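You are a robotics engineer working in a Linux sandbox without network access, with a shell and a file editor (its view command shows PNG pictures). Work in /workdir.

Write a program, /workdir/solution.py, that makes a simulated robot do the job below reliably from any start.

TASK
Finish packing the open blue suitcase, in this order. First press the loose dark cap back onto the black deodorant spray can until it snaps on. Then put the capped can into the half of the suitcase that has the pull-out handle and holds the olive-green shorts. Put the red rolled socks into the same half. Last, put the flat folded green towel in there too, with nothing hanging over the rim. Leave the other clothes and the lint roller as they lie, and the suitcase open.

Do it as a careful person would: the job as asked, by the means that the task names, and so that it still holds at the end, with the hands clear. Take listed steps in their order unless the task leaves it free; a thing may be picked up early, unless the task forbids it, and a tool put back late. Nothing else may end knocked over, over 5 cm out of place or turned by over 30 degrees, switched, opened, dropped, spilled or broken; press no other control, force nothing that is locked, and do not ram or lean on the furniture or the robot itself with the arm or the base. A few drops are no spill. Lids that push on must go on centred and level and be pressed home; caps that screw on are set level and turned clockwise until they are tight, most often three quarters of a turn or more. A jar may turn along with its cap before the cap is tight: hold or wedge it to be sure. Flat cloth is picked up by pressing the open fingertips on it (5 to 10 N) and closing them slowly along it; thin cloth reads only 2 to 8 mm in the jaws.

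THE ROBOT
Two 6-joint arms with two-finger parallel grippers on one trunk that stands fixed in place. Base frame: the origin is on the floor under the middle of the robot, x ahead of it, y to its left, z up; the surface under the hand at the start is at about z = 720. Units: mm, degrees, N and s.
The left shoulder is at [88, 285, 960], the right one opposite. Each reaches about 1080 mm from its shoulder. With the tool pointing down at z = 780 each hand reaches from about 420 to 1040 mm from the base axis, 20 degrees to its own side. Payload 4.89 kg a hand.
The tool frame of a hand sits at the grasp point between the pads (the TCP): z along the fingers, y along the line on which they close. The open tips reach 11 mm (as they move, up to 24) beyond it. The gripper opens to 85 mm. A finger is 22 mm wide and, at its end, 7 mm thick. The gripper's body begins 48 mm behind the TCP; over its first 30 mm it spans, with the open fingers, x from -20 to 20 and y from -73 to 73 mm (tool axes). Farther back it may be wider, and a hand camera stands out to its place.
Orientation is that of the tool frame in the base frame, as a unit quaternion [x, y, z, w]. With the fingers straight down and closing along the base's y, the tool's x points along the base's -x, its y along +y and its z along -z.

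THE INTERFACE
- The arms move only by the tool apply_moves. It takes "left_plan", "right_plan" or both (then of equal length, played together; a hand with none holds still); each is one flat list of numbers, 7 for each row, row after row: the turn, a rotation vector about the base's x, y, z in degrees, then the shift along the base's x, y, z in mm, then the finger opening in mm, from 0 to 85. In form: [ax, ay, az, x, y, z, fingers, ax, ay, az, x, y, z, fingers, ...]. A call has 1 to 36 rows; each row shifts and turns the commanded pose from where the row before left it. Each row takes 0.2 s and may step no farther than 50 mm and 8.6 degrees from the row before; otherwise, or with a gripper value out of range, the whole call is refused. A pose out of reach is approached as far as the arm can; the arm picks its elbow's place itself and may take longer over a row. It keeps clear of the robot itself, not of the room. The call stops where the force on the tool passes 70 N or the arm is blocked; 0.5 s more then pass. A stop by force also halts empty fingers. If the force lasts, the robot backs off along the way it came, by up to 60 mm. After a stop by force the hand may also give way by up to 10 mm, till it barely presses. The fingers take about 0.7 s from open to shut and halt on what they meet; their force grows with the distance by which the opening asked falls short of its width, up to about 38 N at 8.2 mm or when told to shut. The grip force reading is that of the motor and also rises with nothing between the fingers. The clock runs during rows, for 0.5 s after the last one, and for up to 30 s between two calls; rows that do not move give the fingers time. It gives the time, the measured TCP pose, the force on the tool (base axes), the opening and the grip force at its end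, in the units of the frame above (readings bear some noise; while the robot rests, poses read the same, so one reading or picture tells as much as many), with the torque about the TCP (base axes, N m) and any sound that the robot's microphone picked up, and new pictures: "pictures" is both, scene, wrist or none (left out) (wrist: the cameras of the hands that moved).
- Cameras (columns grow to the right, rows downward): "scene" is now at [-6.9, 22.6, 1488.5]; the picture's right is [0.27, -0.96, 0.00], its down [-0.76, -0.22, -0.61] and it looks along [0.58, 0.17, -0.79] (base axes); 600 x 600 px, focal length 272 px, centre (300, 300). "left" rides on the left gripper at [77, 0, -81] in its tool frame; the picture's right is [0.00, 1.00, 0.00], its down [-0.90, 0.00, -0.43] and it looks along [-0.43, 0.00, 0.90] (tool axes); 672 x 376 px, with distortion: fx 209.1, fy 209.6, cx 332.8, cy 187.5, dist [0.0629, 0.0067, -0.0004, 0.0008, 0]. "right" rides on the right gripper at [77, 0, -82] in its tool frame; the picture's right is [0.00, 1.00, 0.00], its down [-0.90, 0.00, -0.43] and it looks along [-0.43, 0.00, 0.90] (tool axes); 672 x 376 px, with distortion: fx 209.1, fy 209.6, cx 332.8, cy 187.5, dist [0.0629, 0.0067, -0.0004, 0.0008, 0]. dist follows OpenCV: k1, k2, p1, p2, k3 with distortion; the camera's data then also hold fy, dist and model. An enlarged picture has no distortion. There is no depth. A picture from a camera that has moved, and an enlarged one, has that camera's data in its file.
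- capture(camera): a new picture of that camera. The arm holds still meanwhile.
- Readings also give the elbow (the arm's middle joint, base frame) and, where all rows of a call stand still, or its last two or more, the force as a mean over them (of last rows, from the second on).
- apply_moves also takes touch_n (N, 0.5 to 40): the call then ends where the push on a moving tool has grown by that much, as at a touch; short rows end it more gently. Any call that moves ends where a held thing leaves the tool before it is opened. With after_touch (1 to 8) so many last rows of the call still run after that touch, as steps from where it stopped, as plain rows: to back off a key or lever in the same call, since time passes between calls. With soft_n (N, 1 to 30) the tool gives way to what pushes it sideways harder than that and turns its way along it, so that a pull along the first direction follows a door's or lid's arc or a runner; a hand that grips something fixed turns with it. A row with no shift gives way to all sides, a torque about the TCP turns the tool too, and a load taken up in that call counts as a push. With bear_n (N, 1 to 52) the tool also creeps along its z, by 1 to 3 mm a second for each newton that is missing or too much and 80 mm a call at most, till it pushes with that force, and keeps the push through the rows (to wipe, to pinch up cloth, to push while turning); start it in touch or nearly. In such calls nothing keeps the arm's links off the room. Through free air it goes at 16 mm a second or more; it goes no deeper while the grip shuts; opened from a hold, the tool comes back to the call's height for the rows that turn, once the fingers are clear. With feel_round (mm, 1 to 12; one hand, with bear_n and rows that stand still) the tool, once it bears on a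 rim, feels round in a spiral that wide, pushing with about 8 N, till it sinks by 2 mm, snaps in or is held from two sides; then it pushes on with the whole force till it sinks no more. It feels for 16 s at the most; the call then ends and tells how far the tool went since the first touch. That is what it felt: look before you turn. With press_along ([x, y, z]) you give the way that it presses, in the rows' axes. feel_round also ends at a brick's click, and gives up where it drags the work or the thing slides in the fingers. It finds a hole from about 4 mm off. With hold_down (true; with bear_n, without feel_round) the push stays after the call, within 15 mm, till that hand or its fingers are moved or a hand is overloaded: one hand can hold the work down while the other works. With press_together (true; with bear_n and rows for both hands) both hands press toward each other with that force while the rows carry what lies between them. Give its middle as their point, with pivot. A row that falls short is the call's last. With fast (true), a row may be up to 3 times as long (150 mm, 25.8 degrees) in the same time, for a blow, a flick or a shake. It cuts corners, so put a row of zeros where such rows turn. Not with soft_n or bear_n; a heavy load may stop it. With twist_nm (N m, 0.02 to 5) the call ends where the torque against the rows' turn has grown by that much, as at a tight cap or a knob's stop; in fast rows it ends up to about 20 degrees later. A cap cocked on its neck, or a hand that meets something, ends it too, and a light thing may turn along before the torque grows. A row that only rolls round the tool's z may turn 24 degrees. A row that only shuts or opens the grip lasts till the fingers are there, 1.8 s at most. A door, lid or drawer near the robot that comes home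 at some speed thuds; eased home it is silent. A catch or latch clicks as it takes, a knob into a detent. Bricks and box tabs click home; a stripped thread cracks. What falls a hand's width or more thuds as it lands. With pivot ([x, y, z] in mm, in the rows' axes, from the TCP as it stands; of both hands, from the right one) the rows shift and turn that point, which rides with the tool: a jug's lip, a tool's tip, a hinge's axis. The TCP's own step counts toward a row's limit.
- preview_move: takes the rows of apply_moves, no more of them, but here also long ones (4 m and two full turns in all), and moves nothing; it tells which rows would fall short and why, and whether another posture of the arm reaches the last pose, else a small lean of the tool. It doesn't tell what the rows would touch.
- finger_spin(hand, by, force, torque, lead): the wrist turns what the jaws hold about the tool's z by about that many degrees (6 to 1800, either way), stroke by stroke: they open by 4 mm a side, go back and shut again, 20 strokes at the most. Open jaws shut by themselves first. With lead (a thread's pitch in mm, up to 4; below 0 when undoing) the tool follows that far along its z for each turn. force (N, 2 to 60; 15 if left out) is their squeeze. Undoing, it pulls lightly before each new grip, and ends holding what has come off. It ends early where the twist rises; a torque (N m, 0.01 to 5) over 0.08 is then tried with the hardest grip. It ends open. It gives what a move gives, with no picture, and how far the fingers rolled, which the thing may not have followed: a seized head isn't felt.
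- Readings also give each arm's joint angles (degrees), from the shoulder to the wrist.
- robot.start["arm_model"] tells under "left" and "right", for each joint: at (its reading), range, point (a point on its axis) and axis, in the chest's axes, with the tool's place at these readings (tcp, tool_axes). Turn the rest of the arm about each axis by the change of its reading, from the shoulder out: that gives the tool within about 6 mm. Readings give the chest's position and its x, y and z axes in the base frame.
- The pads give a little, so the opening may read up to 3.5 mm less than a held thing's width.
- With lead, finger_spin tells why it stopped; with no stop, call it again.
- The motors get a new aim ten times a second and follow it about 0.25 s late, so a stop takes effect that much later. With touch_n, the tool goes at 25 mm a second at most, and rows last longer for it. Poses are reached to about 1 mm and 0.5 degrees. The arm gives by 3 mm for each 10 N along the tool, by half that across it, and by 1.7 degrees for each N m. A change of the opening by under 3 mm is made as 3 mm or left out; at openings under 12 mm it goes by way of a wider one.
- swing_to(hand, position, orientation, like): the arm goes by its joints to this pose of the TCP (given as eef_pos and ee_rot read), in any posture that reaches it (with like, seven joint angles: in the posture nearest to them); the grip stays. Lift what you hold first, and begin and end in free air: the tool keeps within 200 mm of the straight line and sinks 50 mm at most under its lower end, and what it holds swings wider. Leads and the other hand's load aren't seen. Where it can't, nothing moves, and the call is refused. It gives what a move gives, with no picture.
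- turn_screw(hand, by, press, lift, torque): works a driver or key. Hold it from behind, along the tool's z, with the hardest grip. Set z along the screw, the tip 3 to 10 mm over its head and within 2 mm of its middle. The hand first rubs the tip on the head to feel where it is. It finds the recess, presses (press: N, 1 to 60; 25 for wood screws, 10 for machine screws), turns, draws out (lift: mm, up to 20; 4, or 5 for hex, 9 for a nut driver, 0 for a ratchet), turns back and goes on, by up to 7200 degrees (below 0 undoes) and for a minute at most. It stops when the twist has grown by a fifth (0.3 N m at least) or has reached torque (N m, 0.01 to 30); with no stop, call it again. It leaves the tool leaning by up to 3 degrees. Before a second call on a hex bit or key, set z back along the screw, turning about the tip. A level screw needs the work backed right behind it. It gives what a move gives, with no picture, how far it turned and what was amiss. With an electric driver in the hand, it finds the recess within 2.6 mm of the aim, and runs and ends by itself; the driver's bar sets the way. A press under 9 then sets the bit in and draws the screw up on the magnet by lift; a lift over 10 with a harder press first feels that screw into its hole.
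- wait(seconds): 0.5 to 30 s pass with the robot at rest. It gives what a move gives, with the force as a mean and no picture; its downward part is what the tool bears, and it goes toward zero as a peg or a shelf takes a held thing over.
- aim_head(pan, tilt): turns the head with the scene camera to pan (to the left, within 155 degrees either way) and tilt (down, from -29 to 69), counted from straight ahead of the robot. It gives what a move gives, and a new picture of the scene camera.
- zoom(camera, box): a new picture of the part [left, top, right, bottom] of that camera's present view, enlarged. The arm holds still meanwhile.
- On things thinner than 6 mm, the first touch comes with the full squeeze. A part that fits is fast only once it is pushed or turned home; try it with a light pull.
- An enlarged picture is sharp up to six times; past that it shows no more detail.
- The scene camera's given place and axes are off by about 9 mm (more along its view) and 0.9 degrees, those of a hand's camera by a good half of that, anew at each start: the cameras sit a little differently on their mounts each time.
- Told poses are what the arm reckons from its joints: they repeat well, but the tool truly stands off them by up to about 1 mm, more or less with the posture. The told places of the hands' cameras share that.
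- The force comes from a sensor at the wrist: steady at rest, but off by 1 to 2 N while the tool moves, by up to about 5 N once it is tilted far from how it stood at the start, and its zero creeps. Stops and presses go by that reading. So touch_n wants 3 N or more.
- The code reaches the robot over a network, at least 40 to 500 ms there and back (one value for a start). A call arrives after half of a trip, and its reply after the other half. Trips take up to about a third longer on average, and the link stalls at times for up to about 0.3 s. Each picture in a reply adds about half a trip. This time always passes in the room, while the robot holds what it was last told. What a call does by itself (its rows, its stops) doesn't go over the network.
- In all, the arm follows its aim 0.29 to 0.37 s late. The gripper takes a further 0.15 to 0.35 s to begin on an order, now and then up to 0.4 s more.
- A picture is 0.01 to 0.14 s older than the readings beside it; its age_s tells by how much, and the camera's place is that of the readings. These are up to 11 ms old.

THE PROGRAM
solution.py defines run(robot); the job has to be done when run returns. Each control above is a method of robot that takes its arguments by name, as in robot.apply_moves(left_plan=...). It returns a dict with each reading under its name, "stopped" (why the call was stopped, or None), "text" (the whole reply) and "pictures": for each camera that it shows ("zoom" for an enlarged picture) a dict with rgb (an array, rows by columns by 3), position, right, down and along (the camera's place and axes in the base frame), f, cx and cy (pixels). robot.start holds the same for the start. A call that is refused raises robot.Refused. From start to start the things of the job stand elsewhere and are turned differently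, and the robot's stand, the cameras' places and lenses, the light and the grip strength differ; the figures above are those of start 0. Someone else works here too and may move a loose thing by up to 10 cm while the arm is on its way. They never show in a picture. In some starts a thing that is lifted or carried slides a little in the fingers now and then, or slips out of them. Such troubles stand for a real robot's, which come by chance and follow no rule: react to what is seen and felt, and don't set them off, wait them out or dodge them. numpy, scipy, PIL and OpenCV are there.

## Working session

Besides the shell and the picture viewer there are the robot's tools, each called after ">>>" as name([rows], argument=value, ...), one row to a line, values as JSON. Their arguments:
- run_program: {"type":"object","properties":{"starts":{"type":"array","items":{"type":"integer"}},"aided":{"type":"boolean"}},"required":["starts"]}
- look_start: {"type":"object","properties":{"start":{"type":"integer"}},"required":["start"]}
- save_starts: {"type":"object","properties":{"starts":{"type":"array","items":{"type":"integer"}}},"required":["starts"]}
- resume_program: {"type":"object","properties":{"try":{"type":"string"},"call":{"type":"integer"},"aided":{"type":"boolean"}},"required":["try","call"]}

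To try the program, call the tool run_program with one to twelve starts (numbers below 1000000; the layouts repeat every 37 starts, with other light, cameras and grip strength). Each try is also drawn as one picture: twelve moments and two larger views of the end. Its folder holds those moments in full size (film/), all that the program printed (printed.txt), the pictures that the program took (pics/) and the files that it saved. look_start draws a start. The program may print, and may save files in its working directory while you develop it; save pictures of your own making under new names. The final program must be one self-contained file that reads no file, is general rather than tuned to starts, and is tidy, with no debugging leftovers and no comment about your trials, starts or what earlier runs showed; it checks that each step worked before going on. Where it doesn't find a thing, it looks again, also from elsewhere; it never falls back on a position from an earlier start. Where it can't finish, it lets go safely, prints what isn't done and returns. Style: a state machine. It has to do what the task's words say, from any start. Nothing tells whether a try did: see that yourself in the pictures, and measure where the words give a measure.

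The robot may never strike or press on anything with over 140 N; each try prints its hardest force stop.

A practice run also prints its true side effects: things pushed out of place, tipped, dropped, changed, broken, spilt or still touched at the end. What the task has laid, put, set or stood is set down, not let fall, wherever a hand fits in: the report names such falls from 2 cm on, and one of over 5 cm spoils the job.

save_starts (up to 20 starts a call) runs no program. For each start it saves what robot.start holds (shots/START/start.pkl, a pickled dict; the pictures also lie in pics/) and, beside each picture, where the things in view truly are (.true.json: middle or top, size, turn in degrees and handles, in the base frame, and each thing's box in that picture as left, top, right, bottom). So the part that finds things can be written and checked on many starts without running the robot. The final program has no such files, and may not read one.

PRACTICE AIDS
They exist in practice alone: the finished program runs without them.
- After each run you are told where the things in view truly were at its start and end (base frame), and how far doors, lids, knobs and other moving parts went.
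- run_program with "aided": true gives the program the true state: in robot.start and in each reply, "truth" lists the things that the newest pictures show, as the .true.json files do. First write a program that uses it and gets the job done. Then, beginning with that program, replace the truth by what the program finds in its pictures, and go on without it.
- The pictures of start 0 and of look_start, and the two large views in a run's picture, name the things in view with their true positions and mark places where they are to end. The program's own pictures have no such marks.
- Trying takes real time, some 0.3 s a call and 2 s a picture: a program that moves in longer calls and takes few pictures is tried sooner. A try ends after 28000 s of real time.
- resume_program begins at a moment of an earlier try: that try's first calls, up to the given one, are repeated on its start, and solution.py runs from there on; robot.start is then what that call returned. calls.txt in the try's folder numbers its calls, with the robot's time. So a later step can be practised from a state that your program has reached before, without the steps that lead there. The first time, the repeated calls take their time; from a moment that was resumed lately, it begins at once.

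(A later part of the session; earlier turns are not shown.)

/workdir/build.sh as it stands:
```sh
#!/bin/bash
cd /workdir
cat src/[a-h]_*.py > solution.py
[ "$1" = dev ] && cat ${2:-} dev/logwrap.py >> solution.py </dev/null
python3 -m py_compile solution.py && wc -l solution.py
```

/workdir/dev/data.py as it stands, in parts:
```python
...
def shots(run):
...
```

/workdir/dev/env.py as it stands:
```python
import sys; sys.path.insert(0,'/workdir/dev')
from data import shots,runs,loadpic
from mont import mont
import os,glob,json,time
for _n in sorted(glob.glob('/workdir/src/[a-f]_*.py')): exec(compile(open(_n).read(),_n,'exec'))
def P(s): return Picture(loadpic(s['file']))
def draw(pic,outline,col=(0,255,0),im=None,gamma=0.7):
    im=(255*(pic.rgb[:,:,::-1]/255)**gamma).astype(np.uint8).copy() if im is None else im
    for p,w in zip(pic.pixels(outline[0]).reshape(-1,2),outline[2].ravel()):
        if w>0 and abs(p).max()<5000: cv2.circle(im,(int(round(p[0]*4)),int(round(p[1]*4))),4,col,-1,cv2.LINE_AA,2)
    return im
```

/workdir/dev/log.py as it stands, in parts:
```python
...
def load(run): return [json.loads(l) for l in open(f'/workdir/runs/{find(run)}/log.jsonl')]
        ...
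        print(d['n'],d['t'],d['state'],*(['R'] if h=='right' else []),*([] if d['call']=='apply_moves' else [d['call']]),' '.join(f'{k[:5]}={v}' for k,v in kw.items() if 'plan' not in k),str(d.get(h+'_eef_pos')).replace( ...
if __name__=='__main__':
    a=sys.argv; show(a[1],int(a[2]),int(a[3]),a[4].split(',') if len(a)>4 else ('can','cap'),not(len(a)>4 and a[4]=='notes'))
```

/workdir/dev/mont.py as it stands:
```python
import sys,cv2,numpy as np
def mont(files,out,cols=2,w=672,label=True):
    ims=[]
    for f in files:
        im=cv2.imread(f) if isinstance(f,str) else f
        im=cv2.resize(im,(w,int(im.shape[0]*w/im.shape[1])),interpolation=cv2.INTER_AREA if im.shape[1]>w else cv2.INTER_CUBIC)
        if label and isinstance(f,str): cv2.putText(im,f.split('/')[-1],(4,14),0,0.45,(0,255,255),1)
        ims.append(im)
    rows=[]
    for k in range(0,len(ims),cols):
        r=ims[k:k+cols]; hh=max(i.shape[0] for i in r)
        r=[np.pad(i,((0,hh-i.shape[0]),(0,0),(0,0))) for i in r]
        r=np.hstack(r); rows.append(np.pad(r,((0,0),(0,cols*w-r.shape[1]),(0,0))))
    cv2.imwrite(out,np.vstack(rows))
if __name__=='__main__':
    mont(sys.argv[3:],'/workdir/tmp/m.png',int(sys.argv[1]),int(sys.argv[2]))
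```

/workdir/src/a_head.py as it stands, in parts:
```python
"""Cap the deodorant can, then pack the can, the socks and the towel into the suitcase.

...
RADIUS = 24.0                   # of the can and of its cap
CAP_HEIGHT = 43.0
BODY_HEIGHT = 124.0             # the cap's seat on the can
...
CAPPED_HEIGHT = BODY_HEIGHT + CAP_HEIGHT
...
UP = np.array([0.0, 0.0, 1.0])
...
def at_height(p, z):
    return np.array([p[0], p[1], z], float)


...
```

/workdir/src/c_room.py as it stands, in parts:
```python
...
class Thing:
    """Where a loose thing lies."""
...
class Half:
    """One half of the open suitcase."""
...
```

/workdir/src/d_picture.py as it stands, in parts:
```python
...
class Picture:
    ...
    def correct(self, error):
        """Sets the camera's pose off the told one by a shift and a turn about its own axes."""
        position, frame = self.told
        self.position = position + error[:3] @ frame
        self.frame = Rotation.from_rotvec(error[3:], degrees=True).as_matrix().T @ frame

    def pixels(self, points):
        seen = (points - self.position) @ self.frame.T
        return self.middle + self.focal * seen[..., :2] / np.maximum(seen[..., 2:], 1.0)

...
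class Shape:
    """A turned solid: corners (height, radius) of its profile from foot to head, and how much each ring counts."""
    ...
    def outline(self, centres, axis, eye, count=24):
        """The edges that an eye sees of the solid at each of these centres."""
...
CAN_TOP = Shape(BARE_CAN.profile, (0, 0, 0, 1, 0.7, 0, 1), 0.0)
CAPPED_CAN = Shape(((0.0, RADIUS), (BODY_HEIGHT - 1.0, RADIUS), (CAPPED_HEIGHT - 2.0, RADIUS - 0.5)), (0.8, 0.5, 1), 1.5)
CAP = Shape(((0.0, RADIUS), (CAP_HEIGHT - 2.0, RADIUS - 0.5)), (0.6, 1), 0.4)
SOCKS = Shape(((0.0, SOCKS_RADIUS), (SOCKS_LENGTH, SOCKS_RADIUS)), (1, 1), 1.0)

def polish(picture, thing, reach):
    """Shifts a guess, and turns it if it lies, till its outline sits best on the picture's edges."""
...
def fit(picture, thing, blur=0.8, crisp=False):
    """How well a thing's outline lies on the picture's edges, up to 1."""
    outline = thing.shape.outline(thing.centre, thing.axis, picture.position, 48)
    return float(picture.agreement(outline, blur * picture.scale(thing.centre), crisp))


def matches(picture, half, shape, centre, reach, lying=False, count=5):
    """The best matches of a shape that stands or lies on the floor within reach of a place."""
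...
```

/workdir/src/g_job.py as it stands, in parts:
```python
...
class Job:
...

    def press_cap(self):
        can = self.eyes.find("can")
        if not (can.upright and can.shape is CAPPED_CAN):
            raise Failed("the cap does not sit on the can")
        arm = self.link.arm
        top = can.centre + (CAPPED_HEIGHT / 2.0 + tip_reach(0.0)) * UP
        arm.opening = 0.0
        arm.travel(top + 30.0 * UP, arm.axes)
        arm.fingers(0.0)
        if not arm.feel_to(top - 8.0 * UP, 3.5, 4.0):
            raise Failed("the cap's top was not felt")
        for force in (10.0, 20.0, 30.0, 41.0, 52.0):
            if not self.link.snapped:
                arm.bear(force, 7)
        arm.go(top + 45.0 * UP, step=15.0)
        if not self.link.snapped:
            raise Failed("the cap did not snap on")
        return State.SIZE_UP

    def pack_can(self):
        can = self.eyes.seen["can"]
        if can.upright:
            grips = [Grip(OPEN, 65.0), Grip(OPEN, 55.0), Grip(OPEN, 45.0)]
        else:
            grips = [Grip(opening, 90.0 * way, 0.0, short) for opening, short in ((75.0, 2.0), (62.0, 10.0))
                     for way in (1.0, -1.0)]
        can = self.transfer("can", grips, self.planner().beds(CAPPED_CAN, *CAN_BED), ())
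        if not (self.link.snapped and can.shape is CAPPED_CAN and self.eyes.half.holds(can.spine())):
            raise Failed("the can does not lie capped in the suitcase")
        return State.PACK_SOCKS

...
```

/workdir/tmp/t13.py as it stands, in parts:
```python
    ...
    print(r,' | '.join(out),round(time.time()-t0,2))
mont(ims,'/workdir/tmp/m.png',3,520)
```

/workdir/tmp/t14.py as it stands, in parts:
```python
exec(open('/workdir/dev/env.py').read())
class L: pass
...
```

View /workdir/runs/015_start2/film.png

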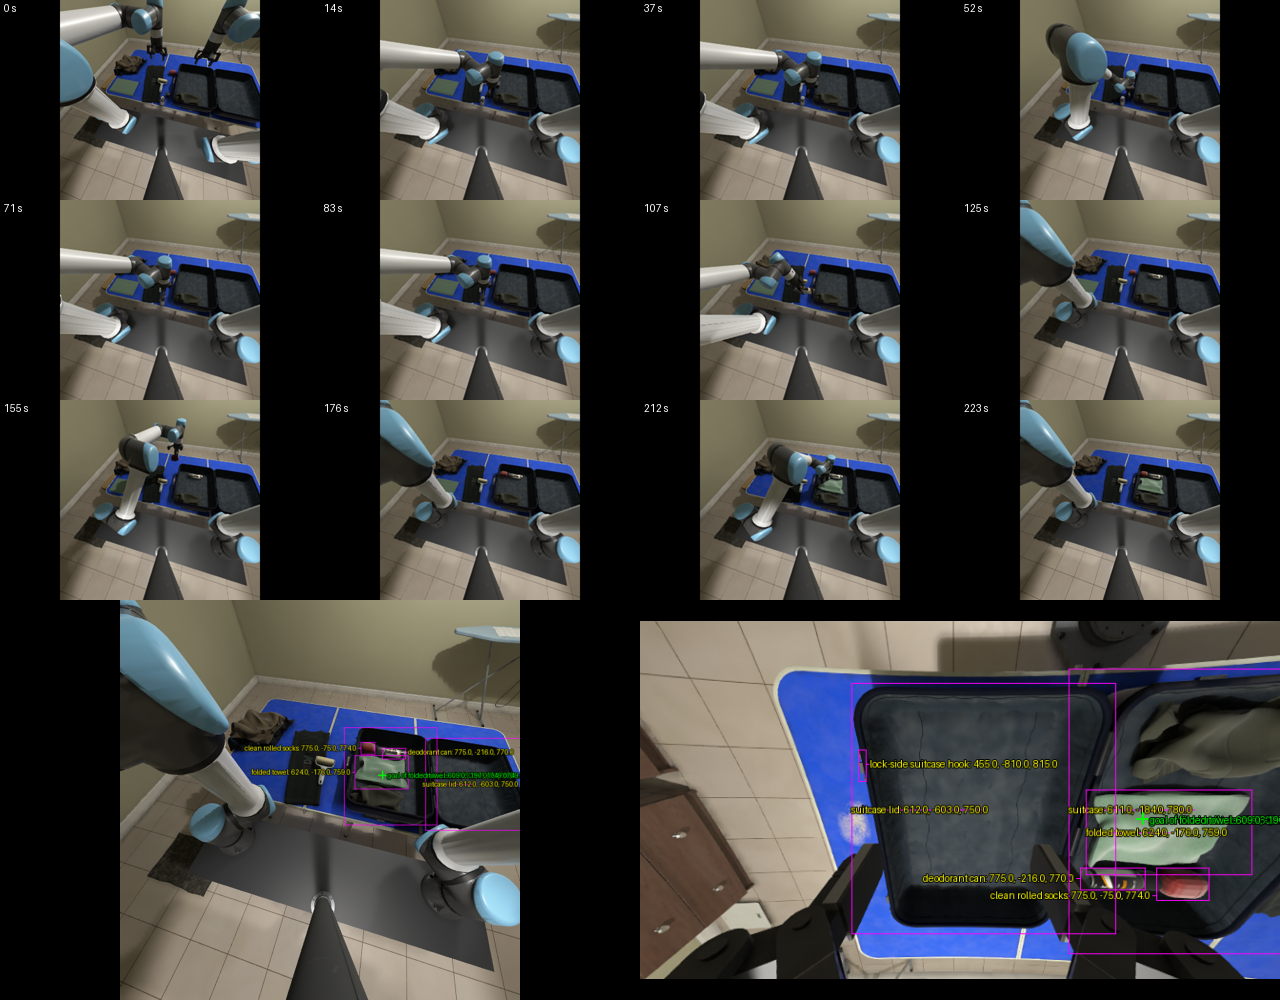

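```bash
cd /workdir; cat > tmp/t15.py <<'E'
exec(open('/workdir/dev/env.py').read())
import re
def calib(run):
    for d in __import__('log').load(run):
        for n in d.get('notes',[]):
            if n.startswith('calib'): return np.array(json.loads(n[6:n.index(']')+1]))
def half_of(s): return Half(at_height(np.array(s['truth']['suitcase']['centre'])+[1.5,-11.5,0],0),0.,-1,(np.array([-255,-86.]),np.array([-100,170.])))
if __name__=='__main__':
  ims=[]
  for r in ('1','2'):
    S=shots(r); err=calib(r)
    for s in [s for s in S if s['state'] in('press_cap','pack_can')]:
        pic=P(s); 
        if s['cam']=='left': pic.correct(err)
        c=np.array(s['truth']['can']['centre']); t=matches(pic,half_of(s),CAPPED_CAN,c,15,c[2]<780)[0]
        im=draw(pic,CAPPED_CAN.outline(t.centre,t.axis,pic.position,48)); u,v=pic.pixels(t.centre+30*t.axis*(t.axis[2]>.5)).astype(int)
        im=np.pad(im,((200,200),(200,200),(0,0))); ims.append(im[v+50:v+350,u+50:u+350]); print(r,s['state'],round(fit(pic,t),2))
  mont(ims,'/workdir/tmp/m.png',4,390)
E
python3 tmp/t15.py
```

```text
1 press_cap 0.67
1 pack_can 0.66
1 pack_can 0.64
1 pack_can 0.64
2 press_cap 0.54
2 pack_can 0.5
2 pack_can 0.58
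2 pack_can 0.76
```

View /workdir/tmp/m.png

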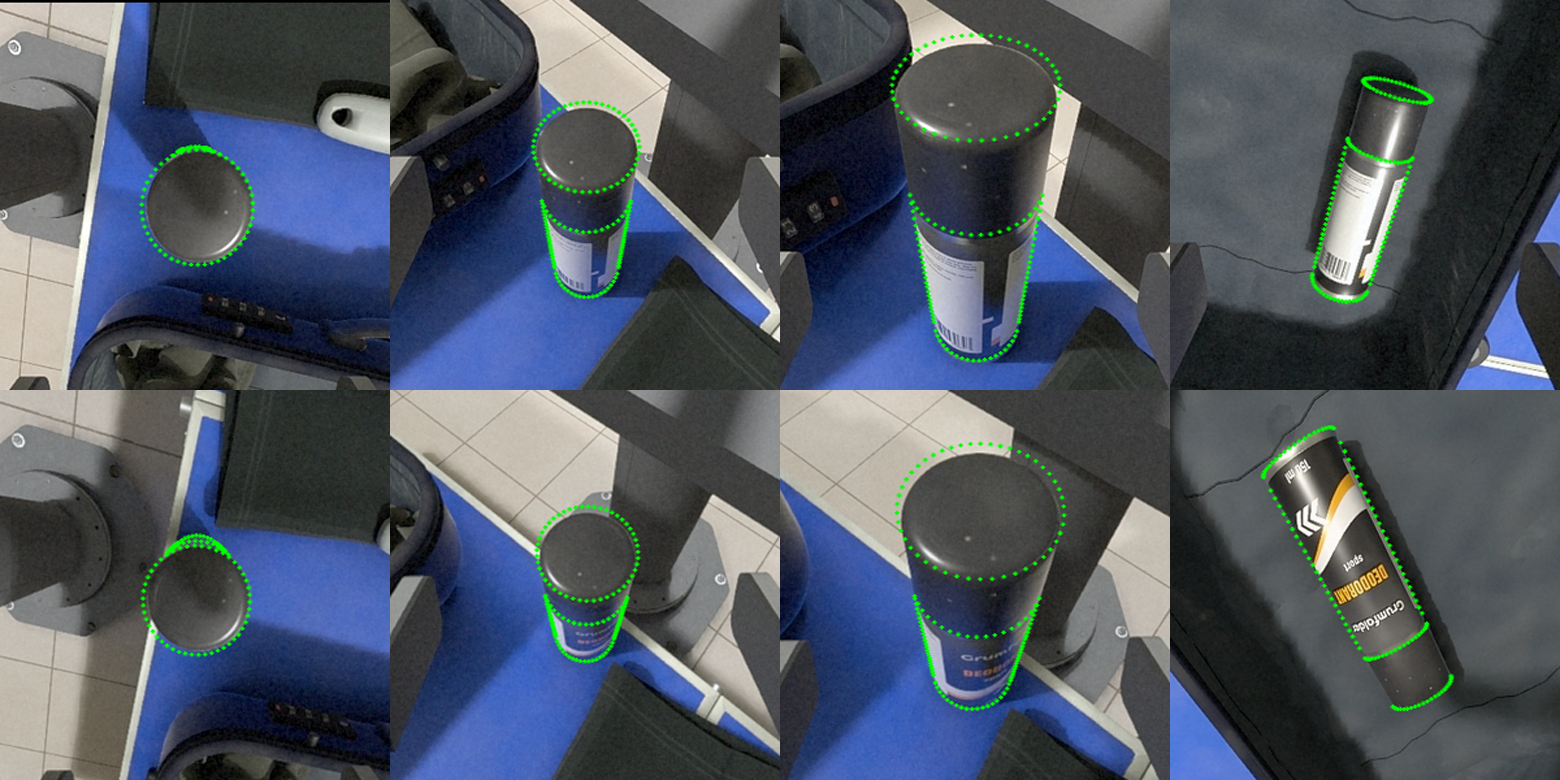

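```bash
cd /workdir; cat > tmp/t16.py <<'E'
exec(open('/workdir/tmp/t15.py').read().split('if __name__')[0])
A=[];B=[]
for r in ('1','2'):
    S=shots(r); err=calib(r)
    for s in S:
        if s['cam']!='left' or not s['zoom']: continue
        pic=P(s); pic.correct(err)
        if s['state'] in('press_cap','pack_can'):
            c=np.array(s['truth']['can']['centre'])
            if c[2]>780: A.append((pic,matches(pic,half_of(s),CAPPED_CAN,c,15)[0]))
        if s['state']=='take_cap':
            c=np.array(s['truth']['cap']['centre']); B.append((pic,matches(pic,half_of(s),CAP,c,15)[0]))
for name,D,mk,hs in (('capped',A,lambda h,r:Shape(((0,24),(123,24),(124+h,r)),(.8,.5,1),1.5),(37,39,40,41,42)),('cap',B,lambda h,r:Shape(((0,24),(h,r)),(.6,1),.4),(37,39,40,41,42))):
    print(name,len(D))
    for h in hs:
        row=[]
        for r in (21,21.5,22,22.5,23,23.5):
            sh=mk(h,r); row.append(np.mean([fit(p,polish(p,Thing(at_height(t.centre,720+sh.length/2),UP,sh),3.),.6,True) for p,t in D]))
        print(h,np.round(row,2))
E
python3 tmp/t16.py
```

```text
capped 6
37 [3.1  3.31 3.51 3.7  3.85 3.64]
39 [3.28 3.5  3.57 3.7  3.57 3.11]
40 [3.34 3.46 3.45 3.51 3.31 2.87]
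41 [3.26 3.27 3.27 3.36 3.13 2.72]
42 [3.1  3.08 3.22 3.25 2.94 2.61]
cap 4
37 [2.42 2.4  2.37 2.61 2.77 2.69]
39 [2.48 2.38 2.29 2.68 2.71 2.36]
40 [2.46 2.34 2.44 2.64 2.61 2.11]
41 [2.41 2.28 2.5  2.56 2.47 2.  ]
42 [2.36 2.26 2.5  2.51 2.33 1.93]
```

```bash
cd /workdir; cat >> tmp/t16.py <<'E'
C=[]
for r in ('1','2'):
    s=[s for s in shots(r) if s['state']=='pack_can'][-1]; pic=P(s)
    if s['cam']=='left': pic.correct(calib(r))
    C.append((pic,matches(pic,half_of(s),CAPPED_CAN,np.array(s['truth']['can']['centre']),15,True)[0]))
for top,w in ((((38,23),(43,0)),(1,0)),(((38,23),(43,19)),(1,.4)),(((38,23),(43,19)),(1,.15)),(((38.5,23),(42.5,20)),(1,.4)),(((39,22.7),(43,0)),(1,0))):
    a=Shape(((0,24),(123,24),*[(124+h,r) for h,r in top]),(.8,.5,*w),1.5); b=Shape(((0,24),*top),(.6,*w),.4)
    f=lambda D,sh:np.round([fit(p,polish(p,Thing(at_height(t.centre,720+sh.length/2 if t.upright else t.centre[2]),t.axis,sh),3.)) for p,t in D],2)
    print(top,w,f(A,a),f(C,a),f(B,b))
E
sed -i 's/^for name,D,mk,hs in (/for name,D,mk,hs in 0*(/' tmp/t16.py; python3 tmp/t16.py
```

```text
((38, 23), (43, 0)) (1, 0) [0.93 0.83 0.79 0.75 0.65 0.75] [0.67 0.7 ] [0.82 0.83 0.78 0.81]
((38, 23), (43, 19)) (1, 0.4) [0.77 0.79 0.71 0.65 0.63 0.69] [0.64 0.68] [0.81 0.83 0.77 0.81]
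((38, 23), (43, 19)) (1, 0.15) [0.85 0.82 0.76 0.71 0.64 0.72] [0.69 0.68] [0.81 0.83 0.77 0.81]
((38.5, 23), (42.5, 20)) (1, 0.4) [0.8  0.8  0.71 0.67 0.64 0.69] [0.66 0.69] [0.8  0.81 0.77 0.8 ]
((39, 22.7), (43, 0)) (1, 0) [0.93 0.82 0.82 0.75 0.65 0.74] [0.67 0.68] [0.8  0.84 0.76 0.82]
```

```bash
cd /workdir; python3 - <<'E'
s=open('src/d_picture.py').read()
a=s.index('CAPPED_CAN = '); b=s.index('SOCKS = Shape')
s=s[:a]+'''CAPPED_CAN = Shape(((0.0, RADIUS), (BODY_HEIGHT - 1.0, RADIUS), (CAPPED_HEIGHT - 5.0, RADIUS - 1.0), (CAPPED_HEIGHT, 0.0)),
                   (0.8, 0.5, 1, 0), 1.5)
CAP = Shape(((0.0, RADIUS), (CAP_HEIGHT - 5.0, RADIUS - 1.0), (CAP_HEIGHT, 0.0)), (0.6, 1, 0), 0.4)
'''+s[b:]
open('src/d_picture.py','w').write(s)
E
./build.sh dev
```

```text
1235 solution.py
```

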